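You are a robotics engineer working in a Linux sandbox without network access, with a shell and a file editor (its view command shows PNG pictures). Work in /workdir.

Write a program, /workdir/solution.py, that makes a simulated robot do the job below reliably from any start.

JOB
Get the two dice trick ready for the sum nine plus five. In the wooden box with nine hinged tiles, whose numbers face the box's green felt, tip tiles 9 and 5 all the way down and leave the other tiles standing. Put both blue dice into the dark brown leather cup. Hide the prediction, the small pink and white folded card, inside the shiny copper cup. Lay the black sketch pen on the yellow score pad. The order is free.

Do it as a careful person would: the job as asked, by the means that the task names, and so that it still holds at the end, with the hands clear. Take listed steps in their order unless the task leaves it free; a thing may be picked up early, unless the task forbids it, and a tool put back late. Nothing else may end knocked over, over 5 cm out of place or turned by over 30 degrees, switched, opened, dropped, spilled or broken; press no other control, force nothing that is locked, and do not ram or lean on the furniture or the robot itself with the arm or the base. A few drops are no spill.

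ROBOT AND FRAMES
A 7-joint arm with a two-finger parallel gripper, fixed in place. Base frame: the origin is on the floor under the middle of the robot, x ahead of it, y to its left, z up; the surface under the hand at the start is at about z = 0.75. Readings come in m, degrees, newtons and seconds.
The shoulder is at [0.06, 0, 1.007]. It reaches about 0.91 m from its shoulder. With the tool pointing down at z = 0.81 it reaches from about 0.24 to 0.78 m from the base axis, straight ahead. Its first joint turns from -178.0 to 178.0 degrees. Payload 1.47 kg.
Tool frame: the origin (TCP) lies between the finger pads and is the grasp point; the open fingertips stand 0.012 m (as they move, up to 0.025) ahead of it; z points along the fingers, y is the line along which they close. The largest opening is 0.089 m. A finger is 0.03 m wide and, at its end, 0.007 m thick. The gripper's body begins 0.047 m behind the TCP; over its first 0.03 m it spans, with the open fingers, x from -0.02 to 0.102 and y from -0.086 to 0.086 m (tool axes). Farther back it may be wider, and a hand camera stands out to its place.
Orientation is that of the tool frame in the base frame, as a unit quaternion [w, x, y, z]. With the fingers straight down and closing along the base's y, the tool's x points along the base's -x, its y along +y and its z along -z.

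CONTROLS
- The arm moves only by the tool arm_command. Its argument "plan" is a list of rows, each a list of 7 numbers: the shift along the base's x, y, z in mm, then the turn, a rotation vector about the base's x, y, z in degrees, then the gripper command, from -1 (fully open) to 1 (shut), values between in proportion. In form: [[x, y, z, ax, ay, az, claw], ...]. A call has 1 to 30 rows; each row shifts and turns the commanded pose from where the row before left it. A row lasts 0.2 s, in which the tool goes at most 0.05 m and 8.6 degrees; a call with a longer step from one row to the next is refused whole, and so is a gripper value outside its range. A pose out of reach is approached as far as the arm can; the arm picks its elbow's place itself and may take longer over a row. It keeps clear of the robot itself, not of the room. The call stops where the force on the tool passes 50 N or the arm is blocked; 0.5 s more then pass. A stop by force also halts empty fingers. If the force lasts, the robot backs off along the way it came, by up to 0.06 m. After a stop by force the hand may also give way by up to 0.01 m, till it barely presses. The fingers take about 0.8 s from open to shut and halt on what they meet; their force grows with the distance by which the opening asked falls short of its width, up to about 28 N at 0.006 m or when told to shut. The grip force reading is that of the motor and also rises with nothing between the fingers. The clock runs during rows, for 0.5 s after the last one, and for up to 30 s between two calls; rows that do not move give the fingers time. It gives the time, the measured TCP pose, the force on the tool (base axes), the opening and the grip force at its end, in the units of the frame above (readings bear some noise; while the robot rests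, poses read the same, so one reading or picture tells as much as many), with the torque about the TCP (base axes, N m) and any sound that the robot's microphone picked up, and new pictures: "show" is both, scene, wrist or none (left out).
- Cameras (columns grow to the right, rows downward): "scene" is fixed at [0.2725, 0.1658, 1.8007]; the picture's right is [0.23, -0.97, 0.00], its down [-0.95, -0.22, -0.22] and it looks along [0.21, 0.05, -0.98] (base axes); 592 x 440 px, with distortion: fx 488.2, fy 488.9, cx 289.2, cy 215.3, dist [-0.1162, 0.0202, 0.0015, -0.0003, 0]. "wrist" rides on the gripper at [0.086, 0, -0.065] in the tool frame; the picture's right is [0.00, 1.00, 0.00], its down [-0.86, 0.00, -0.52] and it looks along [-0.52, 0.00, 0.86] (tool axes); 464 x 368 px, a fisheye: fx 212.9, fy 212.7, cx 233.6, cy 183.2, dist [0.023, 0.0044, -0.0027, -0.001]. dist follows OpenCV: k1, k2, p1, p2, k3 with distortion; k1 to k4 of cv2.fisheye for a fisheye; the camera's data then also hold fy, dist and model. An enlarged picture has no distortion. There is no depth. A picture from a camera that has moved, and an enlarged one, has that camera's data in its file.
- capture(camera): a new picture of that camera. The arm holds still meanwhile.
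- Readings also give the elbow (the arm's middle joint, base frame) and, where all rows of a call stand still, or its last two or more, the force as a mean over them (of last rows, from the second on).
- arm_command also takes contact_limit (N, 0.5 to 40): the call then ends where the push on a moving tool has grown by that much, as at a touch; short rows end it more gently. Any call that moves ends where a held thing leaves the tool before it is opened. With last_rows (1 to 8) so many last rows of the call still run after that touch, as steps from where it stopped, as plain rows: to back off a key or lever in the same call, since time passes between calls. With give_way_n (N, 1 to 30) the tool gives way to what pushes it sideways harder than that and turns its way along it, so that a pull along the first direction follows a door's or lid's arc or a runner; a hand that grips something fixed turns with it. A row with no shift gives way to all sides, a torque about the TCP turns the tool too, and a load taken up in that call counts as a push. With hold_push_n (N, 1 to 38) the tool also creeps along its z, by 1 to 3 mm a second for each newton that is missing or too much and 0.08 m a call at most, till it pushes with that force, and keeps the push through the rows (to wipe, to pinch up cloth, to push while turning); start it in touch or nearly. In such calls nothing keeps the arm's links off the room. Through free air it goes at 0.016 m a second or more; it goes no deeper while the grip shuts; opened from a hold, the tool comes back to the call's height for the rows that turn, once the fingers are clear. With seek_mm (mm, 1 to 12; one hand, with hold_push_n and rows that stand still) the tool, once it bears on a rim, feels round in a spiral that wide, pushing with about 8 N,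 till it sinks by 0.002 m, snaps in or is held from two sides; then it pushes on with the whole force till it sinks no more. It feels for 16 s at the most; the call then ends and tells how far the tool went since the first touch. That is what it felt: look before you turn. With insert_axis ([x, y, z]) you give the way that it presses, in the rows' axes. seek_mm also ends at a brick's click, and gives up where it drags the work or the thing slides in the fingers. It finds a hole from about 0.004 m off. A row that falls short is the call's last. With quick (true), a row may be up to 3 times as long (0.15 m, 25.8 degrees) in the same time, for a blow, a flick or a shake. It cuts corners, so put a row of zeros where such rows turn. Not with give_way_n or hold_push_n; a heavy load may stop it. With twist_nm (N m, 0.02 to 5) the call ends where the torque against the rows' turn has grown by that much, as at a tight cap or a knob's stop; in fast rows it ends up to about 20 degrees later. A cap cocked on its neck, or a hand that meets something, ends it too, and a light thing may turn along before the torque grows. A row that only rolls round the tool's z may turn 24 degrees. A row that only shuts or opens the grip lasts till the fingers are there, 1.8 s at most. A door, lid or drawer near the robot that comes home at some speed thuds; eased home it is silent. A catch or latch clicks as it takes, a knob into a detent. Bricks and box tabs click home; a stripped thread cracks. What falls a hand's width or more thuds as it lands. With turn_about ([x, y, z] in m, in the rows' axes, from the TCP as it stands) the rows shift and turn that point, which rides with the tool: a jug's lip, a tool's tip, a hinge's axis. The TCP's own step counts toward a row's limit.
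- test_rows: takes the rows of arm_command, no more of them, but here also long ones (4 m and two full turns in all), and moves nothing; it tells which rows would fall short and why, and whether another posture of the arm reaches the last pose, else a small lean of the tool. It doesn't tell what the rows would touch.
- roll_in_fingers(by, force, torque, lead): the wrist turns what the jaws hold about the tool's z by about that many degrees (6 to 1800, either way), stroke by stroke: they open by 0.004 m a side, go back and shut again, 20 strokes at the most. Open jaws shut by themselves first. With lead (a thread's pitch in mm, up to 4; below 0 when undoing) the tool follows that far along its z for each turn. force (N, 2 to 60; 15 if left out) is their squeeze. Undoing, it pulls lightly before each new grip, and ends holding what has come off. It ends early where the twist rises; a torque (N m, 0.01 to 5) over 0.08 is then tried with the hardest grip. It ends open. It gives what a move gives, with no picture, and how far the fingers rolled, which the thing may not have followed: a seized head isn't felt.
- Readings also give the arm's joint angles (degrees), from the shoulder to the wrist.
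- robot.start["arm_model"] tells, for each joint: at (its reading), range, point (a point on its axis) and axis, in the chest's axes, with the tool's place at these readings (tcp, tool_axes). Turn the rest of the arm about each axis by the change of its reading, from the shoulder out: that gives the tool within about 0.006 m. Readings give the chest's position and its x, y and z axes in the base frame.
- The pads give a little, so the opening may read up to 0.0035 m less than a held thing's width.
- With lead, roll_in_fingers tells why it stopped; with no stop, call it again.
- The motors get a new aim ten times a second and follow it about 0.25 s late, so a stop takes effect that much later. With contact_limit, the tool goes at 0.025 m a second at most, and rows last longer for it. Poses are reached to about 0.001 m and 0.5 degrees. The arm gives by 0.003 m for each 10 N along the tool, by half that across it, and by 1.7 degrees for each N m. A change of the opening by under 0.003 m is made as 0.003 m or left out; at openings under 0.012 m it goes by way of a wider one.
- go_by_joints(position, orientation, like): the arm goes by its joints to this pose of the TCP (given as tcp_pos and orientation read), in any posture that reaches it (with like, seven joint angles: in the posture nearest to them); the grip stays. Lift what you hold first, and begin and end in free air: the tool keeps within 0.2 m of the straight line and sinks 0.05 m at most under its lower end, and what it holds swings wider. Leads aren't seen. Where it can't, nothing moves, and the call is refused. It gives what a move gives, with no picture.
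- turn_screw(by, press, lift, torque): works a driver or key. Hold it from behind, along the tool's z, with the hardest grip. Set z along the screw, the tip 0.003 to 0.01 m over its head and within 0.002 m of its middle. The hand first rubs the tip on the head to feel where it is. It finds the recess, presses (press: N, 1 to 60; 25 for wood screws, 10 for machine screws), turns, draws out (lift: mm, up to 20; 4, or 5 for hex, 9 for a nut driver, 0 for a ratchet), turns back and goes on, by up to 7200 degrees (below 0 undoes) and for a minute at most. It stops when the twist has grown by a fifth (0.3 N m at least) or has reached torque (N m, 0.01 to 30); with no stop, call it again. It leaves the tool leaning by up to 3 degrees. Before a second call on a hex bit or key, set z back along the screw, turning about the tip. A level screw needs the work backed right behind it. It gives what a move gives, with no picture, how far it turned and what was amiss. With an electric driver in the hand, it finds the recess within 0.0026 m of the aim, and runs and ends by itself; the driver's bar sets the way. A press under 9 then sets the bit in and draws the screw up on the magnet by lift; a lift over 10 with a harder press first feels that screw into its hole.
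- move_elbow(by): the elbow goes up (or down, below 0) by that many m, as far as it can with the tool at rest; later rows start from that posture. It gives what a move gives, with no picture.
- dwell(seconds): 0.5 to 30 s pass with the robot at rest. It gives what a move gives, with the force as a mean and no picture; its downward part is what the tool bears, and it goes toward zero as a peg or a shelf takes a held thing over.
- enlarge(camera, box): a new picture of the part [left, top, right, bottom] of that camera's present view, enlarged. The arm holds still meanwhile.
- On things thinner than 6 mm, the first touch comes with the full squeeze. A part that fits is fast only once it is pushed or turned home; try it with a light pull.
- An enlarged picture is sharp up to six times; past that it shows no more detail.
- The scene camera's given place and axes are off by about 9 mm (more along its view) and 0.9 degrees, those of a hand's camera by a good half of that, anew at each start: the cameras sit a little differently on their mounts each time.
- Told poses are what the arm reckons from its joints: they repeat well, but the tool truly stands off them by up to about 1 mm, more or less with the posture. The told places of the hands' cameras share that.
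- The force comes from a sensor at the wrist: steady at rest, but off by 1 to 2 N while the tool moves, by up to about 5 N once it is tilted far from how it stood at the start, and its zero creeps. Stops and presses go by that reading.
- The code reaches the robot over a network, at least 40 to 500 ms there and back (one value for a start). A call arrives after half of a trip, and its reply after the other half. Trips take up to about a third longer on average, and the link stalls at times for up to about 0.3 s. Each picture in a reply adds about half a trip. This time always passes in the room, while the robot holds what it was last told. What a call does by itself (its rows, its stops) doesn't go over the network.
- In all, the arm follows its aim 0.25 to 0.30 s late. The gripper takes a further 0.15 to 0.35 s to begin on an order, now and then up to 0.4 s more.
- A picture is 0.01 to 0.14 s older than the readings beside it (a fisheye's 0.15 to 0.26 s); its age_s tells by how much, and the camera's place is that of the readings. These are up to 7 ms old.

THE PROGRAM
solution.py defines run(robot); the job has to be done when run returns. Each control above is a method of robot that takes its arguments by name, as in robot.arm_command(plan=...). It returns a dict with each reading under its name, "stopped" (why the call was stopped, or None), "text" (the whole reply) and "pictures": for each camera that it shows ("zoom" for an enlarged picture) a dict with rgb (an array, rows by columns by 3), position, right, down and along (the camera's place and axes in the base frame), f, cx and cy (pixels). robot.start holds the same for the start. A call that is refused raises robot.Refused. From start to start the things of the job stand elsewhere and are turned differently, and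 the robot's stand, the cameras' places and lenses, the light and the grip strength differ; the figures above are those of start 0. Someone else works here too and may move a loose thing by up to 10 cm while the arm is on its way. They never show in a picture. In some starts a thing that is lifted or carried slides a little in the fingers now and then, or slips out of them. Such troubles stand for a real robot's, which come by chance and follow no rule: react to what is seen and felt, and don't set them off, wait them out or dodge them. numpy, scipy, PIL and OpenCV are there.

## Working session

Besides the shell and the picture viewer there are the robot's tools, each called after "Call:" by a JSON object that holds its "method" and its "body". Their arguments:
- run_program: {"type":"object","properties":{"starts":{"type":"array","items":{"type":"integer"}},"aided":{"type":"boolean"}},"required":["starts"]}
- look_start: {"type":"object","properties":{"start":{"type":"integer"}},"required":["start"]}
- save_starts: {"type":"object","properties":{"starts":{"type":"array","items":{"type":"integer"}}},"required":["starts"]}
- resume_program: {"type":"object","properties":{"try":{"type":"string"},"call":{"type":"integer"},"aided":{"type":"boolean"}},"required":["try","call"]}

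Start 0 reads:
t: 0.0
tcp_pos: [0.2262, 0.465, 1.139]
orientation: [0.0, 0.0, 1.0, 0.0]
force: [0.0, 0.0, 0.0]
moment: [0.0, 0.0, 0.0]
opening: 0.0888
finger_force: 0.0
joint angles: [70.0, 5.2, 0.4, 82.5, 0.0, 92.3, -109.6]
elbow: [0.0869, 0.0739, 1.2938]
chest position: [0.0001, -0.0, 1.0068]
chest axes: [[1.0, 0.0004, 0.0], [-0.0004, 1.0, 0.0], [0.0, 0.0, 1.0]]
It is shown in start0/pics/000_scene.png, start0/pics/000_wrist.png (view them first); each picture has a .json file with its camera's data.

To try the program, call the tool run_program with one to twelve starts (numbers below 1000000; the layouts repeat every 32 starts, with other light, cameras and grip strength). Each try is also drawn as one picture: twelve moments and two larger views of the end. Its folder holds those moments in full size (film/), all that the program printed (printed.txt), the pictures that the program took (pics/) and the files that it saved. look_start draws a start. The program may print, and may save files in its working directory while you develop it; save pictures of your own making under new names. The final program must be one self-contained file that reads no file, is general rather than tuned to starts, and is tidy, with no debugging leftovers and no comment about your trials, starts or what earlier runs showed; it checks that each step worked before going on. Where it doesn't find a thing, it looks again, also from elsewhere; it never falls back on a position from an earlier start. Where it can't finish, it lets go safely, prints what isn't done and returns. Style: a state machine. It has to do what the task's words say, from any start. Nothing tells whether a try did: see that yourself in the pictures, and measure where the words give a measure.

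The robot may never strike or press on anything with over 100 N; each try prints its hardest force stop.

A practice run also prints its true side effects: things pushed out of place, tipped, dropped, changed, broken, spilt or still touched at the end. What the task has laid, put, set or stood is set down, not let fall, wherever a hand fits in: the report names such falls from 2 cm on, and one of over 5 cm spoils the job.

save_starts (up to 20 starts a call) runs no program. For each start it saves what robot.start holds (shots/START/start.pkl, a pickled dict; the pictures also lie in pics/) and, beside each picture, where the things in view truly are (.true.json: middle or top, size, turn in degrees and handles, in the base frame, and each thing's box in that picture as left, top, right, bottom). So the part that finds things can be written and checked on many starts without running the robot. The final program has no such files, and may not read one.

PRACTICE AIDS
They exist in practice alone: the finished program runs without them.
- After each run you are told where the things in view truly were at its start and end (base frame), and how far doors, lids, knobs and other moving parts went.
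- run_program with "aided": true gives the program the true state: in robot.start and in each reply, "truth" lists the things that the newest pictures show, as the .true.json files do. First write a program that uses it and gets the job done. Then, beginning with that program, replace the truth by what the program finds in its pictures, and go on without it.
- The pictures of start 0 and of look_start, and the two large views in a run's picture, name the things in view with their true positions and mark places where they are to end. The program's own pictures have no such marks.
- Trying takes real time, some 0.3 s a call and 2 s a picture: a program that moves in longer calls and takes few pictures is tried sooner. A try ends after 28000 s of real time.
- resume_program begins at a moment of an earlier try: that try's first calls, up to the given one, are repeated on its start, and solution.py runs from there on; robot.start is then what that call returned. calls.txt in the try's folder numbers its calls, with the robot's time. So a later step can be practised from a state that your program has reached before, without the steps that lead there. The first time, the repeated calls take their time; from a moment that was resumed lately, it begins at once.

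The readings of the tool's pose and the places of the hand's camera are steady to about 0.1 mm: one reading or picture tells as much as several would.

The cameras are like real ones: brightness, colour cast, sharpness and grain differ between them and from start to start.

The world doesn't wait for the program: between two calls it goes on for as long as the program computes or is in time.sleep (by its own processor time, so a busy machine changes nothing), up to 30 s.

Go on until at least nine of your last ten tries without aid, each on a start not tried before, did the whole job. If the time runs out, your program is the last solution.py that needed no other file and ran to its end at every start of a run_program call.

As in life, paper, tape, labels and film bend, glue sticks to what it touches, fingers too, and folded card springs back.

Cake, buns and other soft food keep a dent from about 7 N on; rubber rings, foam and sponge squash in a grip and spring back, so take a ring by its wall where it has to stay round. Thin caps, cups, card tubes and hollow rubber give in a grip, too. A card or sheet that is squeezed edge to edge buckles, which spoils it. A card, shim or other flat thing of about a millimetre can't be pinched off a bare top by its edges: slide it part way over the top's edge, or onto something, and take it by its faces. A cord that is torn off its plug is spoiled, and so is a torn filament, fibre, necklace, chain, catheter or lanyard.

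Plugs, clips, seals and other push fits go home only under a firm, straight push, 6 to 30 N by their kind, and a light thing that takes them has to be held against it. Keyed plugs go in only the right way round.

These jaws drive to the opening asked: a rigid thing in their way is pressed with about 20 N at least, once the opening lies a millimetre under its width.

```bash
cd /workdir; ls -laR . | head -50; cat start0/pics/*.json; nproc; free -g; python3 -c "import cv2, scipy, numpy; print(cv2.__version__, scipy.__version__, numpy.__version__)"; pip list 2>/dev/null
```

```text
.:
total 16
drwxr-xr-x  4 agent agent 4096 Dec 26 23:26 .
drwxr-xr-x 22 root  root  4096 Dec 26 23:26 ..
drwxr-xr-x  2 agent agent 4096 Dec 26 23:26 pics
drwxr-xr-x  3 agent agent 4096 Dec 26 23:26 start0

./pics:
total 8
drwxr-xr-x 2 agent agent 4096 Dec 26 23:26 .
drwxr-xr-x 4 agent agent 4096 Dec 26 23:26 ..

./start0:
total 12
drwxr-xr-x 3 agent agent 4096 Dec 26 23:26 .
drwxr-xr-x 4 agent agent 4096 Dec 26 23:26 ..
drwxr-xr-x 2 agent agent 4096 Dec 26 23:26 pics

./start0/pics:
total 648
drwxr-xr-x 2 agent agent   4096 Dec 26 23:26 .
drwxr-xr-x 3 agent agent   4096 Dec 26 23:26 ..
-rw-r--r-- 1 agent agent    275 Jan  1  1970 000_scene.json
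-rw-r--r-- 1 agent agent 380522 Jan  1  1970 000_scene.png
-rw-r--r-- 1 agent agent    269 Jan  1  1970 000_wrist.json
-rw-r--r-- 1 agent agent 266184 Jan  1  1970 000_wrist.png
{"position": [0.2725, 0.1658, 1.8007], "right": [0.2267, -0.974, 0.0], "down": [-0.9509, -0.2214, -0.2162], "along": [0.2105, 0.049, -0.9764], "f": 488.2, "cx": 289.2, "cy": 215.3, "fy": 488.9, "dist": [-0.1162, 0.0202, 0.0015, -0.0003, 0], "model": "radial", "age_s": 0.065}{"position": [0.1395, 0.4662, 1.2034], "right": [-0.001, 1.0, 0.0001], "down": [0.8559, 0.0008, 0.5171], "along": [0.5171, 0.0006, -0.8559], "f": 212.9, "cx": 233.6, "cy": 183.2, "fy": 212.7, "dist": [0.023, 0.0044, -0.0027, -0.001], "model": "fisheye", "age_s": 0.247}2
               total        used        free      shared  buff/cache   available
Mem:               3           0           3           0           0           3
Swap:              0           0           0
4.12.0 1.16.1 2.3.5
```

View /workdir/start0/pics/000_scene.png

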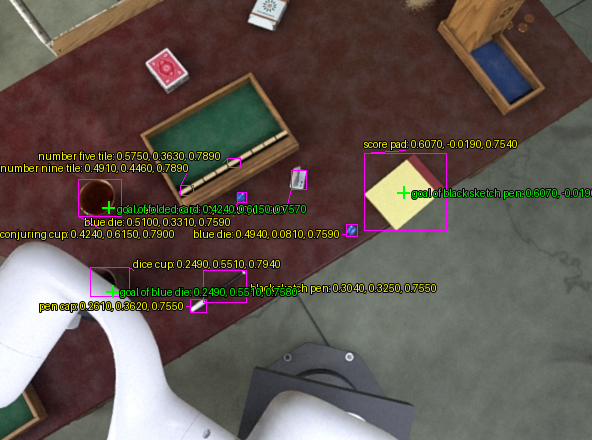

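View /workdir/start0/pics/000_wrist.png

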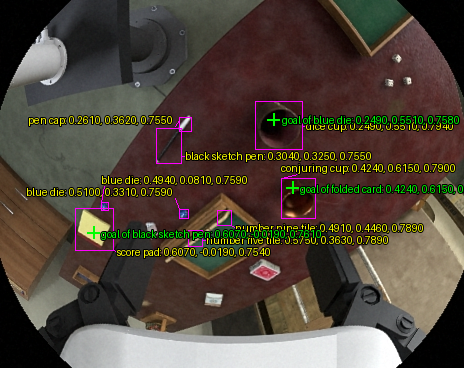

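Call:
{"method": "save_starts", "body": {"starts": [0,1,2,3,4,5,6,7,8,9,10,11,12,13,14,15,16,17,18,19]}}

```text
shots/0: start.pkl, pics/000_scene.true.json, pics/000_wrist.true.json
shots/1: start.pkl, pics/000_scene.true.json, pics/000_wrist.true.json
shots/2: start.pkl, pics/000_scene.true.json, pics/000_wrist.true.json
shots/3: start.pkl, pics/000_scene.true.json, pics/000_wrist.true.json
shots/4: start.pkl, pics/000_scene.true.json, pics/000_wrist.true.json
shots/5: start.pkl, pics/000_scene.true.json, pics/000_wrist.true.json
shots/6: start.pkl, pics/000_scene.true.json, pics/000_wrist.true.json
shots/7: start.pkl, pics/000_scene.true.json, pics/000_wrist.true.json
shots/8: start.pkl, pics/000_scene.true.json, pics/000_wrist.true.json
shots/9: start.pkl, pics/000_scene.true.json, pics/000_wrist.true.json
shots/10: start.pkl, pics/000_scene.true.json, pics/000_wrist.true.json
shots/11: start.pkl, pics/000_scene.true.json, pics/000_wrist.true.json
shots/12: start.pkl, pics/000_scene.true.json, pics/000_wrist.true.json
shots/13: start.pkl, pics/000_scene.true.json, pics/000_wrist.true.json
shots/14: start.pkl, pics/000_scene.true.json, pics/000_wrist.true.json
shots/15: start.pkl, pics/000_scene.true.json, pics/000_wrist.true.json
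shots/16: start.pkl, pics/000_scene.true.json, pics/000_wrist.true.json
shots/17: start.pkl, pics/000_scene.true.json, pics/000_wrist.true.json
shots/18: start.pkl, pics/000_scene.true.json, pics/000_wrist.true.json
shots/19: start.pkl, pics/000_scene.true.json, pics/000_wrist.true.json
```

Call:
{"method": "look_start", "body": {"start": 1}}

```text
t: 0.0
tcp_pos: [0.4146, 0.0517, 1.0804]
orientation: [0.0, 0.0, 1.0, 0.0]
force: [0.0, 0.0, 0.0]
moment: [0.0, 0.0, 0.0]
opening: 0.0888
finger_force: 0.0
joint angles: [81.9, -44.8, -48.8, 118.7, -32.1, 93.8, -139.5]
elbow: [0.0742, -0.1859, 1.2392]
chest position: [0.0001, -0.0001, 1.0069]
chest axes: [[1.0, 0.0004, 0.0], [-0.0004, 1.0, 0.0], [0.0, 0.0, 1.0]]
pictures: runs/002_start1/pics/000_scene.png, runs/002_start1/pics/000_wrist.png
```

```bash
cd /workdir; ls -R shots/0 runs; cat shots/0/pics/000_scene.true.json; echo; cat shots/0/pics/000_wrist.true.json; python3 -c "
import pickle
d=pickle.load(open('shots/0/start.pkl','rb'))
for k,v in d.items():
    if k=='pictures':
        for c,p in v.items(): print(c,{a:(b if a!='rgb' else b.shape) for a,b in p.items()})
    else: print(k,v)
"
```

```text
runs:
002_start1

runs/002_start1:
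pics

runs/002_start1/pics:
000_scene.json
000_scene.png
000_wrist.json
000_wrist.png

shots/0:
pics
start.pkl

shots/0/pics:
000_scene.json
000_scene.png
000_scene.true.json
000_wrist.json
000_wrist.png
000_wrist.true.json
{"time_s": 0.0, "things": [{"name": "number nine tile", "centre": [0.491, 0.446, 0.789], "handles": [[0.486, 0.441, 0.809]], "moves": "turns", "axis": [-0.71, 0.71, 0.0], "pivot": [0.496, 0.451, 0.769], "now": -0.0, "shut_open": [0.0, 118.0], "box": [180, 185, 193, 195]}, {"name": "number five tile", "centre": [0.575, 0.363, 0.789], "handles": [[0.57, 0.358, 0.809]], "moves": "turns", "axis": [-0.71, 0.71, 0.0], "pivot": [0.58, 0.368, 0.769], "now": -0.0, "shut_open": [0.0, 118.0], "box": [227, 158, 240, 167]}, {"name": "blue die", "centre": [0.51, 0.331, 0.759], "size": [0.018, 0.018, 0.018], "yaw": 13.0, "tilt": 0, "foot_top_z": [0.75, 0.768], "box": [237, 192, 246, 202]}, {"name": "dice cup", "centre": [0.249, 0.551, 0.794], "size": [0.078, 0.076, 0.088], "yaw": -100.0, "tilt": 0, "foot_top_z": [0.75, 0.838], "box": [90, 267, 129, 296]}, {"name": "blue die", "centre": [0.494, 0.081, 0.759], "size": [0.018, 0.018, 0.018], "yaw": 155.0, "tilt": 0, "foot_top_z": [0.75, 0.768], "box": [346, 224, 357, 236]}, {"name": "folded card", "centre": [0.581, 0.219, 0.75], "size": [0.044, 0.029, 0.001], "yaw": -178.0, "tilt": 0, "foot_top_z": [0.75, 0.751], "box": [291, 170, 306, 189]}, {"name": "conjuring cup", "centre": [0.424, 0.615, 0.79], "size": [0.078, 0.076, 0.081], "yaw": -62.0, "tilt": 0, "foot_top_z": [0.75, 0.831], "box": [78, 179, 121, 216]}, {"name": "black sketch pen", "centre": [0.304, 0.325, 0.755], "size": [0.008, 0.008, 0.128], "yaw": -40.0, "tilt": 90, "foot_top_z": [0.75, 0.759], "box": [203, 270, 246, 302]}, {"name": "score pad", "centre": [0.607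, -0.019, 0.754], "size": [0.105, 0.148, 0.008], "yaw": -127.0, "tilt": 0, "foot_top_z": [0.75, 0.758], "box": [364, 153, 446, 230]}, {"name": "pen cap", "centre": [0.261, 0.362, 0.755], "size": [0.01, 0.01, 0.034], "yaw": -40.0, "tilt": 90, "foot_top_z": [0.75, 0.76], "box": [190, 299, 206, 312]}]}
{"time_s": 0.0, "things": [{"name": "number nine tile", "centre": [0.491, 0.446, 0.789], "handles": [[0.486, 0.441, 0.809]], "moves": "turns", "axis": [-0.71, 0.71, 0.0], "pivot": [0.496, 0.451, 0.769], "now": -0.0, "shut_open": [0.0, 118.0], "box": [217, 210, 231, 225]}, {"name": "number five tile", "centre": [0.575, 0.363, 0.789], "handles": [[0.57, 0.358, 0.809]], "moves": "turns", "axis": [-0.71, 0.71, 0.0], "pivot": [0.58, 0.368, 0.769], "now": -0.0, "shut_open": [0.0, 118.0], "box": [188, 230, 202, 246]}, {"name": "blue die", "centre": [0.51, 0.331, 0.759], "size": [0.018, 0.018, 0.018], "yaw": 13.0, "tilt": 0, "foot_top_z": [0.75, 0.768], "box": [179, 209, 188, 218]}, {"name": "dice cup", "centre": [0.249, 0.551, 0.794], "size": [0.078, 0.076, 0.088], "yaw": -100.0, "tilt": 0, "foot_top_z": [0.75, 0.838], "box": [255, 101, 302, 149]}, {"name": "blue die", "centre": [0.494, 0.081, 0.759], "size": [0.018, 0.018, 0.018], "yaw": 155.0, "tilt": 0, "foot_top_z": [0.75, 0.768], "box": [101, 202, 108, 210]}, {"name": "folded card", "centre": [0.581, 0.219, 0.75], "size": [0.044, 0.029, 0.001], "yaw": -178.0, "tilt": 0, "foot_top_z": [0.75, 0.751]}, {"name": "conjuring cup", "centre": [0.424, 0.615, 0.79], "size": [0.078, 0.076, 0.081], "yaw": -62.0, "tilt": 0, "foot_top_z": [0.75, 0.831], "box": [281, 178, 315, 218]}, {"name": "black sketch pen", "centre": [0.304, 0.325, 0.755], "size": [0.008, 0.008, 0.128], "yaw": -40.0, "tilt": 90, "foot_top_z": [0.75, 0.759], "box": [156,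 128, 181, 163]}, {"name": "score pad", "centre": [0.607, -0.019, 0.754], "size": [0.105, 0.148, 0.008], "yaw": -127.0, "tilt": 0, "foot_top_z": [0.75, 0.758], "box": [75, 208, 113, 250]}, {"name": "pen cap", "centre": [0.261, 0.362, 0.755], "size": [0.01, 0.01, 0.034], "yaw": -40.0, "tilt": 90, "foot_top_z": [0.75, 0.76], "box": [179, 117, 191, 131]}]}stopped None
text t: 0.0
tcp_pos: [0.2262, 0.465, 1.139]
orientation: [0.0, 0.0, 1.0, 0.0]
force: [0.0, 0.0, 0.0]
moment: [0.0, 0.0, 0.0]
opening: 0.0888
finger_force: 0.0
joint angles: [70.0, 5.2, 0.4, 82.5, 0.0, 92.3, -109.6]
elbow: [0.0869, 0.0739, 1.2938]
chest position: [0.0001, -0.0, 1.0068]
chest axes: [[1.0, 0.0004, 0.0], [-0.0004, 1.0, 0.0], [0.0, 0.0, 1.0]]
t 0.0
tcp_pos [0.2262, 0.465, 1.139]
orientation [0.0, 0.0, 1.0, 0.0]
force [0.0, 0.0, 0.0]
moment [0.0, 0.0, 0.0]
opening 0.0888
finger_force 0.0
joint angles [70.0, 5.2, 0.4, 82.5, 0.0, 92.3, -109.6]
elbow [0.0869, 0.0739, 1.2938]
chest position [0.0001, -0.0, 1.0068]
chest axes [[1.0, 0.0004, 0.0], [-0.0004, 1.0, 0.0], [0.0, 0.0, 1.0]]
scene {'position': array([0.2725, 0.1658, 1.8007]), 'right': array([ 0.2267, -0.974 ,  0.    ]), 'down': array([-0.9509, -0.2214, -0.2162]), 'along': array([ 0.2105,  0.049 , -0.9764]), 'f': 488.2, 'cx': 289.2, 'cy': 215.3, 'fy': 488.9, 'dist': array([-0.1162,  0.0202,  0.0015, -0.0003,  0.    ]), 'model': 'radial', 'age_s': 0.065, 'rgb': (440, 592, 3)}
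wrist {'position': array([0.1395, 0.4662, 1.2034]), 'right': array([-1.e-03,  1.e+00,  1.e-04]), 'down': array([8.559e-01, 8.000e-04, 5.171e-01]), 'along': array([ 5.171e-01,  6.000e-04, -8.559e-01]), 'f': 212.9, 'cx': 233.6, 'cy': 183.2, 'fy': 212.7, 'dist': array([ 0.023 ,  0.0044, -0.0027, -0.001 ]), 'model': 'fisheye', 'age_s': 0.247, 'rgb': (368, 464, 3)}
arm_model {'at': [69.98, 5.15, 0.35, 82.46, -0.04, 92.34, -109.63], 'range': [[-175.0, 175.0], [-116.0, 118.0], [-175.0, 175.0], [-3.0, 181.0], [-175.0, 175.0], [-95.0, 178.0], [-175.0, 175.0]], 'point': [[0.06, 0.0, 0.0], [0.06, 0.0, 0.0], [0.069, 0.0247, 0.2918], [0.0866, 0.074, 0.2871], [0.2007, 0.3931, 0.3788], [0.2007, 0.3931, 0.3788], [0.2263, 0.4648, 0.2818]], 'axis': [[0.0, 0.0, 1.0], [-0.9396, 0.3423, 0.0], [0.0307, 0.0844, 0.996], [-0.9417, 0.3365, 0.0006], [0.3363, 0.9409, 0.0416], [-0.9417, 0.3366, -0.0001], [0.0003, 0.0007, -1.0]], 'slides': [False, False, False, False, False, False, False], 'tcp': [0.2264, 0.4649, 0.132], 'tool_axes': [[-1.0, 0.0007, -0.0003], [0.0007, 1.0, 0.0007], [0.0003, 0.0007, -1.0]]}
```

View /workdir/runs/002_start1/pics/000_scene.png

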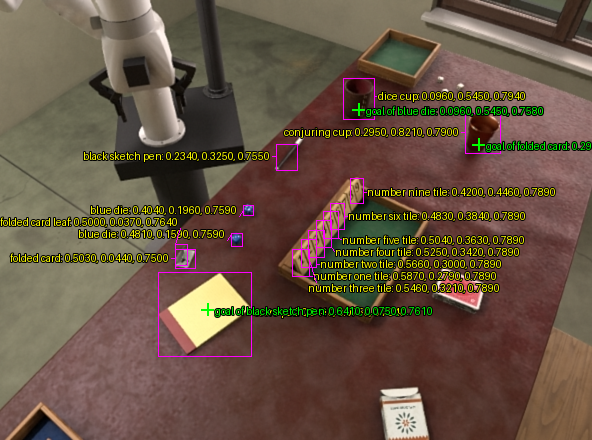

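```bash
cd /workdir; mkdir -p dev tmp; cat > dev/mont.py <<'E'
import pickle,cv2,numpy as np,sys
def mont(ims,cols):
    h=max(i.shape[0] for i in ims); w=max(i.shape[1] for i in ims)
    rows=(len(ims)+cols-1)//cols
    M=np.zeros((rows*h,cols*w,3),np.uint8)
    for k,i in enumerate(ims):
        M[k//cols*h:k//cols*h+i.shape[0],k%cols*w:k%cols*w+i.shape[1]]=i
    return M
if __name__=='__main__':
    cam=sys.argv[1]; ims=[]
    for s in sys.argv[3:]:
        d=pickle.load(open(f'shots/{s}/start.pkl','rb'))
        im=d['pictures'][cam]['rgb'][:,:,::-1].copy()
        cv2.putText(im,s,(5,20),0,0.7,(0,255,255),2)
        ims.append(im)
    cv2.imwrite(sys.argv[2],mont(ims,3))
E
python3 dev/mont.py scene tmp/a.png 0 1 2 3 4 5 6 7 8; python3 dev/mont.py scene tmp/b.png 9 10 11 12 13 14 15 16 17
python3 - <<'E'
import pickle,json
for s in range(20):
    d=pickle.load(open(f'shots/{s}/start.pkl','rb'))
    p=d['pictures']['scene'];w=d['pictures']['wrist']
    print(s,d['tcp_pos'],d['orientation'],p['position'],p['along'],p['f'],p['rgb'].shape,w['f'],w['rgb'].shape,w['model'],d['joint angles'])
    T={}
    for c in ('scene','wrist'):
        for t in json.load(open(f'shots/{s}/pics/000_{c}.true.json'))['things']:
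            T[t['name'],tuple(t['centre'])]=t
    for k,t in sorted(T.items()):
        if 'tile' in k[0] and k[0] not in('number nine tile','number five tile'): continue
        print('    ',k[0],t['centre'],t.get('size',''),t.get('yaw',''),t.get('tilt',''),t.get('axis',''),t.get('now',''))
E
```

```text
0 [0.2262, 0.465, 1.139] [0.0, 0.0, 1.0, 0.0] [0.2725 0.1658 1.8007] [ 0.2105  0.049  -0.9764] 488.2 (440, 592, 3) 212.9 (368, 464, 3) fisheye [70.0, 5.2, 0.4, 82.5, 0.0, 92.3, -109.6]
     black sketch pen [0.304, 0.325, 0.755] [0.008, 0.008, 0.128] -40.0 90  
     blue die [0.494, 0.081, 0.759] [0.018, 0.018, 0.018] 155.0 0  
     blue die [0.51, 0.331, 0.759] [0.018, 0.018, 0.018] 13.0 0  
     conjuring cup [0.424, 0.615, 0.79] [0.078, 0.076, 0.081] -62.0 0  
     dice cup [0.249, 0.551, 0.794] [0.078, 0.076, 0.088] -100.0 0  
     folded card [0.581, 0.219, 0.75] [0.044, 0.029, 0.001] -178.0 0  
     number five tile [0.575, 0.363, 0.789]    [-0.71, 0.71, 0.0] -0.0
     number nine tile [0.491, 0.446, 0.789]    [-0.71, 0.71, 0.0] -0.0
     pen cap [0.261, 0.362, 0.755] [0.01, 0.01, 0.034] -40.0 90  
     score pad [0.607, -0.019, 0.754] [0.105, 0.148, 0.008] -127.0 0  
1 [0.4146, 0.0517, 1.0804] [0.0, 0.0, 1.0, 0.0] [1.0748 0.1516 1.5459] [-0.6227  0.1236 -0.7726] 452.0 (440, 592, 3) 212.9 (368, 464, 3) fisheye [81.9, -44.8, -48.8, 118.7, -32.1, 93.8, -139.5]
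     black sketch pen [0.234, 0.325, 0.755] [0.008, 0.008, 0.128] -40.0 90  
     blue die [0.404, 0.196, 0.759] [0.018, 0.018, 0.018] -38.0 0  
     blue die [0.481, 0.159, 0.759] [0.018, 0.018, 0.018] 129.0 0  
     conjuring cup [0.295, 0.821, 0.79] [0.078, 0.076, 0.081] 66.0 0  
     dice cup [0.096, 0.545, 0.794] [0.078, 0.076, 0.088] 101.0 0  
     folded card [0.503, 0.044, 0.75] [0.044, 0.029, 0.001] -24.0 0  
     folded card leaf [0.5, 0.037, 0.764]    [0.92, -0.4, 0.0] 0.3
     number five tile [0.504, 0.363, 0.789]    [-0.71, 0.71, 0.0] -0.0
     number nine tile [0.42, 0.446, 0.789]    [-0.71, 0.71, 0.0] -0.0
     score pad [0.641, 0.075, 0.754] [0.105, 0.148, 0.008] -151.0 0  
2 [0.1241, 0.4796, 1.1052] [0.0, 0.0, 1.0, 0.0] [0.4059 0.234  1.8132] [-0.0716  0.0681 -0.9951] 438.4 (440, 592, 3) 212.9 (368, 464, 3) fisheye [81.8, 1.7, 0.6, 92.3, 0.0, 86.1, -97.6]
     black sketch pen [0.234, 0.395, 0.755] [0.008, 0.008, 0.128] -40.0 90  
     blue die [0.217, 0.552, 0.759] [0.018, 0.018, 0.018] 149.0 0  
     blue die [0.409, 0.166, 0.759] [0.018, 0.018, 0.018] -92.0 0  
     conjuring cup [0.444, 0.782, 0.79] [0.078, 0.076, 0.081] 86.0 0  
     dice cup [0.133, 0.499, 0.794] [0.078, 0.076, 0.088] 7.0 0  
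     folded card [0.3, 0.274, 0.75] [0.044, 0.029, 0.001] -95.0 0  
     folded card leaf [0.293, 0.275, 0.764]    [-0.09, -1.0, 0.0] 0.3
     number five tile [0.504, 0.434, 0.789]    [-0.71, 0.71, 0.0] -0.0
     number nine tile [0.42, 0.517, 0.789]    [-0.71, 0.71, 0.0] -0.0
     pen cap [0.19, 0.432, 0.755] [0.01, 0.01, 0.034] -40.0 90  
     score pad [0.567, 0.119, 0.754] [0.105, 0.148, 0.008] 167.0 0  
3 [0.3888, 0.0567, 1.1437] [0.0, 0.0, 1.0, 0.001] [ 0.6684 -0.7123  1.1433] [-0.0443  0.9554 -0.2919] 525.4 (440, 592, 3) 212.9 (368, 464, 3) fisheye [82.0, -43.9, -42.1, 110.4, -28.5, 103.3, -138.2]
     black sketch pen [0.269, 0.36, 0.755] [0.008, 0.008, 0.128] -40.0 90  
     blue die [0.494, 0.328, 0.759] [0.018, 0.018, 0.018] 28.0 0  
     blue die [0.536, 0.136, 0.759] [0.018, 0.018, 0.018] -41.0 0  
     conjuring cup [0.281, 0.801, 0.79] [0.078, 0.076, 0.081] 131.0 0  
     dice cup [0.23, 0.513, 0.794] [0.078, 0.076, 0.088] -88.0 0  
     folded card [0.543, 0.207, 0.75] [0.044, 0.029, 0.001] 17.0 0  
     folded card leaf [0.545, 0.2, 0.764]    [0.96, 0.29, 0.0] 0.3
     number five tile [0.539, 0.398, 0.789]    [-0.71, 0.71, 0.0] -0.0
     number nine tile [0.456, 0.482, 0.789]    [-0.71, 0.71, 0.0] -0.0
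     score pad [0.78, -0.068, 0.754] [0.105, 0.148, 0.008] 104.0 0  
4 [0.0358, 0.5072, 1.1043] [0.0, 0.0, 1.0, 0.0] [0.6636 0.3933 1.8006] [-0.3909 -0.102  -0.9148] 428.5 (440, 592, 3) 212.9 (368, 464, 3) fisheye [92.4, 6.5, 0.3, 86.6, 0.0, 86.9, -87.3]
     black sketch pen [0.198, 0.36, 0.755] [0.008, 0.008, 0.128] -40.0 90  
     blue die [0.182, 0.318, 0.759] [0.018, 0.018, 0.018] 179.0 0  
     blue die [0.371, 0.169, 0.759] [0.018, 0.018, 0.018] 4.0 0  
     conjuring cup [0.275, 0.784, 0.79] [0.078, 0.076, 0.081] -123.0 0  
     dice cup [0.225, 0.519, 0.794] [0.078, 0.076, 0.088] 173.0 0  
     folded card [0.463, 0.108, 0.75] [0.044, 0.029, 0.001] 67.0 0  
     number five tile [0.469, 0.398, 0.789]    [-0.71, 0.71, 0.0] -0.0
     number nine tile [0.385, 0.482, 0.789]    [-0.71, 0.71, 0.0] -0.0
     pen cap [0.155, 0.397, 0.755] [0.01, 0.01, 0.034] -40.0 90  
     score pad [0.544, 0.011, 0.754] [0.105, 0.148, 0.008] -36.0 0  
5 [0.1668, 0.4327, 1.0805] [0.0, -0.001, 1.0, 0.0] [0.7521 0.2463 1.8945] [-0.2556 -0.0164 -0.9667] 430.2 (440, 592, 3) 212.9 (368, 464, 3) fisheye [75.5, -6.4, 0.6, 105.4, 0.0, 81.1, -104.0]
     black sketch pen [0.234, 0.325, 0.755] [0.008, 0.008, 0.128] -40.0 90  
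     blue die [0.307, 0.509, 0.759] [0.018, 0.018, 0.018] 51.0 0  
     blue die [0.55, 0.173, 0.759] [0.018, 0.018, 0.018] 96.0 0  
     conjuring cup [0.18, 0.762, 0.79] [0.078, 0.076, 0.081] 146.0 0  
     dice cup [0.34, 0.387, 0.794] [0.078, 0.076, 0.088] -27.0 0  
     folded card [0.455, 0.049, 0.75] [0.044, 0.029, 0.001] -48.0 0  
     number five tile [0.504, 0.363, 0.789]    [-0.71, 0.71, 0.0] -0.0
     number nine tile [0.42, 0.446, 0.789]    [-0.71, 0.71, 0.0] -0.0
     pen cap [0.19, 0.362, 0.755] [0.01, 0.01, 0.034] -40.0 90  
     score pad [0.764, -0.076, 0.754] [0.105, 0.148, 0.008] -91.0 0  
6 [0.2768, 0.3966, 1.0548] [0.001, -0.002, 1.0, 0.0] [1.058  0.8824 1.4133] [-0.5891 -0.5738 -0.5689] 430.9 (440, 592, 3) 212.9 (368, 464, 3) fisheye [60.0, -5.4, 1.3, 108.5, 0.0, 76.9, -118.9]
     black sketch pen [0.269, 0.289, 0.755] [0.008, 0.008, 0.128] -40.0 90  
     blue die [0.501, 0.213, 0.759] [0.018, 0.018, 0.018] -152.0 0  
     blue die [0.649, 0.191, 0.759] [0.018, 0.018, 0.018] 1.0 0  
     conjuring cup [0.407, 0.767, 0.79] [0.078, 0.076, 0.081] 69.0 0  
     dice cup [0.11, 0.444, 0.794] [0.078, 0.076, 0.088] 53.0 0  
     folded card [0.564, 0.126, 0.75] [0.044, 0.029, 0.001] -135.0 0  
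     number five tile [0.539, 0.327, 0.789]    [-0.71, 0.71, 0.0] -0.0
     number nine tile [0.456, 0.411, 0.789]    [-0.71, 0.71, 0.0] -0.0
     pen cap [0.225, 0.326, 0.755] [0.01, 0.01, 0.034] -40.0 90  
     score pad [0.755, -0.025, 0.754] [0.105, 0.148, 0.008] -27.0 0  
7 [0.0314, 0.4439, 1.1194] [-0.001, 0.0, 1.0, 0.0] [0.6342 0.1348 1.9291] [-0.2262  0.0849 -0.9704] 357.0 (440, 592, 3) 212.9 (368, 464, 3) fisheye [92.6, -5.7, 0.9, 98.2, 0.2, 87.4, -86.5]
     black sketch pen [0.234, 0.324, 0.755] [0.008, 0.008, 0.128] -40.0 90  
     blue die [0.394, 0.172, 0.759] [0.018, 0.018, 0.018] 147.0 0  
     blue die [0.409, 0.342, 0.759] [0.018, 0.018, 0.018] -35.0 0  
     conjuring cup [0.297, 0.82, 0.79] [0.078, 0.076, 0.081] 48.0 0  
     dice cup [0.205, 0.581, 0.794] [0.078, 0.076, 0.088] 60.0 0  
     folded card [0.36, 0.376, 0.75] [0.044, 0.029, 0.001] -24.0 0  
     number five tile [0.504, 0.363, 0.789]    [-0.71, 0.71, 0.0] -0.0
     number nine tile [0.421, 0.446, 0.789]    [-0.71, 0.71, 0.0] -0.0
     pen cap [0.19, 0.362, 0.755] [0.01, 0.01, 0.034] -40.0 90  
     score pad [0.684, -0.093, 0.754] [0.105, 0.148, 0.008] -15.0 0  
8 [0.4287, -0.0831, 1.0762] [0.001, -0.001, 1.0, 0.0] [0.7514 0.212  1.9204] [-0.1278 -0.0024 -0.9918] 437.2 (440, 592, 3) 212.9 (368, 464, 3) fisheye [-94.2, -46.8, 53.8, 115.8, 36.2, 95.1, 132.5]
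     black sketch pen [0.34, 0.219, 0.755] [0.008, 0.008, 0.128] -40.0 90  
     blue die [0.509, 0.028, 0.759] [0.018, 0.018, 0.018] -64.0 0  
     blue die [0.547, -0.058, 0.759] [0.018, 0.018, 0.018] -178.0 0  
     conjuring cup [0.496, 0.714, 0.79] [0.078, 0.076, 0.081] -147.0 0  
     dice cup [0.391, 0.366, 0.794] [0.078, 0.076, 0.088] 63.0 0  
     folded card [0.69, -0.142, 0.75] [0.044, 0.029, 0.001] -127.0 0  
     folded card leaf [0.684, -0.138, 0.764]    [-0.6, -0.8, 0.0] 0.3
     number five tile [0.61, 0.257, 0.789]    [-0.71, 0.71, 0.0] -0.0
     number nine tile [0.527, 0.34, 0.789]    [-0.71, 0.71, 0.0] -0.0
     score pad [0.868, -0.153, 0.754] [0.105, 0.148, 0.008] -110.0 0  
9 [0.4715, 0.0509, 1.0861] [0.0, 0.0, 1.0, 0.0] [-0.1203  0.8768  1.4199] [ 0.4458 -0.6335 -0.6324] 429.3 (440, 592, 3) 212.9 (368, 464, 3) fisheye [87.4, -33.9, -59.7, 108.7, -28.8, 90.0, -147.4]
     black sketch pen [0.198, 0.36, 0.755] [0.008, 0.008, 0.128] -40.0 90  
     blue die [0.156, 0.499, 0.759] [0.018, 0.018, 0.018] -138.0 0  
     blue die [0.38, 0.159, 0.759] [0.018, 0.018, 0.018] 77.0 0  
     conjuring cup [0.26, 0.676, 0.79] [0.078, 0.076, 0.081] -138.0 0  
     dice cup [0.092, 0.573, 0.794] [0.078, 0.076, 0.088] 65.0 0  
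     folded card [0.387, 0.363, 0.75] [0.044, 0.029, 0.001] -137.0 0  
     number five tile [0.469, 0.398, 0.789]    [-0.71, 0.71, 0.0] -0.0
     number nine tile [0.385, 0.482, 0.789]    [-0.71, 0.71, 0.0] -0.0
     score pad [0.59, 0.064, 0.754] [0.105, 0.148, 0.008] 64.0 0  
10 [0.3916, 0.3637, 1.0857] [0.001, 0.001, 1.0, 0.001] [-0.5357  0.674   1.1085] [ 0.9439 -0.2438 -0.2227] 483.1 (440, 592, 3) 212.9 (368, 464, 3) fisheye [47.7, 2.7, -0.1, 94.3, 0.0, 82.9, -132.3]
     black sketch pen [0.304, 0.395, 0.755] [0.008, 0.008, 0.128] -40.0 90  
     blue die [0.311, 0.315, 0.759] [0.018, 0.018, 0.018] -143.0 0  
     blue die [0.369, 0.301, 0.759] [0.018, 0.018, 0.018] -120.0 0  
     conjuring cup [0.254, 0.814, 0.79] [0.078, 0.076, 0.081] 151.0 0  
     dice cup [0.254, 0.607, 0.794] [0.078, 0.076, 0.088] -143.0 0  
     folded card [0.437, 0.462, 0.75] [0.044, 0.029, 0.001] 124.0 0  
     folded card leaf [0.443, 0.466, 0.764]    [-0.56, 0.83, 0.0] 0.3
     number five tile [0.575, 0.434, 0.789]    [-0.71, 0.71, 0.0] -0.0
     number nine tile [0.491, 0.517, 0.789]    [-0.71, 0.71, 0.0] -0.0
     pen cap [0.261, 0.432, 0.755] [0.01, 0.01, 0.034] -40.0 90  
     score pad [0.75, 0.166, 0.754] [0.105, 0.148, 0.008] -102.0 0  
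11 [0.0645, 0.4584, 1.0999] [0.0, 0.0, 1.0, 0.0] [0.544  0.4823 1.7608] [-0.2796 -0.1749 -0.9441] 489.8 (440, 592, 3) 212.9 (368, 464, 3) fisheye [87.5, -3.6, 1.9, 99.1, 0.1, 84.5, -90.6]
     black sketch pen [0.198, 0.36, 0.755] [0.008, 0.008, 0.128] -40.0 90  
     blue die [0.281, 0.279, 0.759] [0.018, 0.018, 0.018] -46.0 0  
     blue die [0.419, 0.084, 0.759] [0.018, 0.018, 0.018] 15.0 0  
     conjuring cup [0.295, 0.729, 0.79] [0.078, 0.076, 0.081] 99.0 0  
     dice cup [0.256, 0.455, 0.794] [0.078, 0.076, 0.088] 66.0 0  
     folded card [0.342, 0.353, 0.75] [0.044, 0.029, 0.001] -45.0 0  
     folded card leaf [0.336, 0.348, 0.764]    [0.7, -0.71, 0.0] 0.3
     number five tile [0.469, 0.398, 0.789]    [-0.71, 0.71, 0.0] -0.0
     number nine tile [0.385, 0.482, 0.789]    [-0.71, 0.71, 0.0] -0.0
     pen cap [0.155, 0.397, 0.755] [0.01, 0.01, 0.034] -40.0 90  
     score pad [0.618, 0.193, 0.754] [0.105, 0.148, 0.008] -131.0 0  
12 [0.3022, 0.107, 1.1582] [0.0, -0.001, 1.0, 0.001] [0.7119 0.3614 1.8182] [-0.2773 -0.0606 -0.9589] 497.3 (440, 592, 3) 212.9 (368, 464, 3) fisheye [61.2, -41.7, -20.4, 117.3, -13.7, 102.2, -137.4]
     black sketch pen [0.198, 0.36, 0.755] [0.008, 0.008, 0.128] -40.0 90  
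     blue die [0.32, 0.296, 0.759] [0.018, 0.018, 0.018] 101.0 0  
     blue die [0.432, 0.179, 0.759] [0.018, 0.018, 0.018] 3.0 0  
     conjuring cup [0.51, 0.709, 0.79] [0.078, 0.076, 0.081] -36.0 0  
     dice cup [0.29, 0.445, 0.794] [0.078, 0.076, 0.088] -135.0 0  
     folded card [0.488, 0.249, 0.75] [0.044, 0.029, 0.001] 64.0 0  
     number five tile [0.469, 0.398, 0.789]    [-0.71, 0.71, 0.0] -0.0
     number nine tile [0.385, 0.482, 0.789]    [-0.71, 0.71, 0.0] -0.0
     score pad [0.67, 0.096, 0.754] [0.105, 0.148, 0.008] 7.0 0  
13 [0.3656, -0.0056, 1.1469] [0.0, -0.001, 1.0, -0.001] [ 0.6509 -0.07    1.8034] [-0.1823  0.2357 -0.9546] 451.1 (440, 592, 3) 212.9 (368, 464, 3) fisheye [74.8, -51.1, -38.9, 112.8, -31.0, 108.4, -142.9]
     black sketch pen [0.34, 0.219, 0.755] [0.008, 0.008, 0.128] -40.0 90  
     blue die [0.341, 0.316, 0.759] [0.018, 0.018, 0.018] -22.0 0  
     blue die [0.442, 0.219, 0.759] [0.018, 0.018, 0.018] 48.0 0  
     conjuring cup [0.584, 0.579, 0.79] [0.078, 0.076, 0.081] 159.0 0  
     dice cup [0.399, 0.363, 0.794] [0.078, 0.076, 0.088] 133.0 0  
     folded card [0.583, 0.105, 0.75] [0.044, 0.029, 0.001] 119.0 0  
     number five tile [0.61, 0.257, 0.789]    [-0.71, 0.71, 0.0] -0.0
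     number nine tile [0.527, 0.34, 0.789]    [-0.71, 0.71, 0.0] -0.0
     score pad [0.744, 0.036, 0.754] [0.105, 0.148, 0.008] -89.0 0  
14 [0.4612, -0.0423, 1.1497] [0.0, 0.0, 1.0, 0.0] [0.3302 0.2498 1.8532] [ 0.058   0.0225 -0.9981] 458.9 (440, 592, 3) 212.9 (368, 464, 3) fisheye [92.3, -47.9, -55.9, 96.4, -40.7, 109.7, -148.6]
     black sketch pen [0.234, 0.324, 0.755] [0.008, 0.008, 0.128] -40.0 90  
     blue die [0.447, 0.134, 0.759] [0.018, 0.018, 0.018] 47.0 0  
     blue die [0.543, 0.181, 0.759] [0.018, 0.018, 0.018] -4.0 0  
     conjuring cup [0.452, 0.701, 0.79] [0.078, 0.076, 0.081] 63.0 0  
     dice cup [0.12, 0.501, 0.794] [0.078, 0.076, 0.088] -102.0 0  
     folded card [0.406, 0.239, 0.75] [0.044, 0.029, 0.001] 72.0 0  
     number five tile [0.504, 0.363, 0.789]    [-0.71, 0.71, 0.0] -0.0
     number nine tile [0.421, 0.446, 0.789]    [-0.71, 0.71, 0.0] -0.0
     score pad [0.548, -0.013, 0.754] [0.105, 0.148, 0.008] -153.0 0  
15 [0.4597, 0.053, 1.1129] [0.0, 0.0, 1.0, 0.0] [ 1.3434 -0.1483  1.5649] [-0.6806  0.2553 -0.6868] 484.3 (440, 592, 3) 212.9 (368, 464, 3) fisheye [86.0, -33.8, -56.0, 105.9, -27.6, 94.1, -147.1]
     black sketch pen [0.34, 0.219, 0.755] [0.008, 0.008, 0.128] -40.0 90  
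     blue die [0.537, 0.091, 0.759] [0.018, 0.018, 0.018] 20.0 0  
     blue die [0.694, 0.062, 0.759] [0.018, 0.018, 0.018] 51.0 0  
     conjuring cup [0.554, 0.695, 0.79] [0.078, 0.076, 0.081] 112.0 0  
     dice cup [0.329, 0.501, 0.794] [0.078, 0.076, 0.088] -127.0 0  
     folded card [0.633, -0.157, 0.75] [0.044, 0.029, 0.001] 159.0 0  
     number five tile [0.61, 0.257, 0.789]    [-0.71, 0.71, 0.0] -0.0
     number nine tile [0.527, 0.34, 0.789]    [-0.71, 0.71, 0.0] -0.0
     score pad [0.845, -0.187, 0.754] [0.105, 0.148, 0.008] -177.0 0  
16 [0.3638, 0.1458, 1.1177] [0.0, -0.001, 1.0, 0.0] [0.5022 0.3062 1.8964] [-0.0954 -0.0308 -0.995 ] 437.9 (440, 592, 3) 212.9 (368, 464, 3) fisheye [65.8, -31.3, -28.1, 116.9, -14.2, 91.3, -139.2]
     black sketch pen [0.269, 0.36, 0.755] [0.008, 0.008, 0.128] -40.0 90  
     blue die [0.381, 0.434, 0.759] [0.018, 0.018, 0.018] 136.0 0  
     blue die [0.572, 0.263, 0.759] [0.018, 0.018, 0.018] 2.0 0  
     conjuring cup [0.208, 0.71, 0.79] [0.078, 0.076, 0.081] 16.0 0  
     dice cup [0.24, 0.547, 0.794] [0.078, 0.076, 0.088] 121.0 0  
     folded card [0.399, 0.168, 0.75] [0.044, 0.029, 0.001] 2.0 0  
     folded card leaf [0.399, 0.161, 0.764]    [1.0, 0.04, 0.0] 0.3
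     number five tile [0.539, 0.398, 0.789]    [-0.71, 0.71, 0.0] -0.0
     number nine tile [0.456, 0.482, 0.789]    [-0.71, 0.71, 0.0] -0.0
     score pad [0.679, -0.008, 0.754] [0.105, 0.148, 0.008] 172.0 0  
17 [0.37, 0.1279, 1.0794] [0.0, -0.001, 1.0, 0.0] [0.6516 0.3023 1.7707] [-0.2613 -0.0796 -0.962 ] 453.5 (440, 592, 3) 212.9 (368, 464, 3) fisheye [67.0, -34.6, -32.1, 124.0, -17.6, 86.5, -139.3]
     black sketch pen [0.234, 0.325, 0.755] [0.008, 0.008, 0.128] -40.0 90  
     blue die [0.473, 0.244, 0.759] [0.018, 0.018, 0.018] 14.0 0  
     blue die [0.526, 0.208, 0.759] [0.018, 0.018, 0.018] 161.0 0  
     conjuring cup [0.309, 0.635, 0.79] [0.078, 0.076, 0.081] 96.0 0  
     dice cup [0.253, 0.532, 0.794] [0.078, 0.076, 0.088] -134.0 0  
     folded card [0.515, 0.151, 0.75] [0.044, 0.029, 0.001] -127.0 0  
     folded card leaf [0.509, 0.156, 0.764]    [-0.61, -0.8, 0.0] 0.3
     number five tile [0.504, 0.363, 0.789]    [-0.71, 0.71, 0.0] -0.0
     number nine tile [0.42, 0.446, 0.789]    [-0.71, 0.71, 0.0] -0.0
     score pad [0.592, -0.049, 0.754] [0.105, 0.148, 0.008] -164.0 0  
18 [0.4444, 0.2572, 1.0552] [0.0, 0.0, 1.0, 0.0] [0.5396 0.2958 1.7945] [-0.1402 -0.035  -0.9895] 454.1 (440, 592, 3) 212.9 (368, 464, 3) fisheye [33.6, -3.4, 0.1, 106.3, 0.0, 77.1, -146.2]
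     black sketch pen [0.234, 0.325, 0.755] [0.008, 0.008, 0.128] -40.0 90  
     blue die [0.339, 0.132, 0.759] [0.018, 0.018, 0.018] -157.0 0  
     blue die [0.468, 0.13, 0.759] [0.018, 0.018, 0.018] -98.0 0  
     conjuring cup [0.24, 0.666, 0.79] [0.078, 0.076, 0.081] 9.0 0  
     dice cup [0.133, 0.559, 0.794] [0.078, 0.076, 0.088] 46.0 0  
     folded card [0.564, 0.159, 0.75] [0.044, 0.029, 0.001] 123.0 0  
     number five tile [0.504, 0.363, 0.789]    [-0.71, 0.71, 0.0] -0.0
     number nine tile [0.42, 0.446, 0.789]    [-0.71, 0.71, 0.0] -0.0
     score pad [0.612, 0.015, 0.754] [0.105, 0.148, 0.008] -174.0 0  
19 [0.1431, 0.394, 1.075] [0.0, 0.0, 1.0, 0.001] [0.4913 0.2314 1.8244] [-0.0605 -0.0285 -0.9978] 462.3 (440, 592, 3) 212.9 (368, 464, 3) fisheye [77.9, -14.8, 0.2, 114.7, 0.0, 80.1, -102.0]
     black sketch pen [0.304, 0.325, 0.755] [0.008, 0.008, 0.128] -40.0 90  
     blue die [0.397, 0.161, 0.759] [0.018, 0.018, 0.018] 64.0 0  
     blue die [0.504, 0.241, 0.759] [0.018, 0.018, 0.018] 158.0 0  
     conjuring cup [0.372, 0.55, 0.79] [0.078, 0.076, 0.081] 54.0 0  
     dice cup [0.189, 0.583, 0.794] [0.078, 0.076, 0.088] -142.0 0  
     folded card [0.71, 0.138, 0.75] [0.044, 0.029, 0.001] 48.0 0  
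     number five tile [0.575, 0.363, 0.789]    [-0.71, 0.71, 0.0] -0.0
     number nine tile [0.491, 0.446, 0.789]    [-0.71, 0.71, 0.0] -0.0
     pen cap [0.261, 0.362, 0.755] [0.01, 0.01, 0.034] -40.0 90  
     score pad [0.742, 0.036, 0.754] [0.105, 0.148, 0.008] -42.0 0  
```

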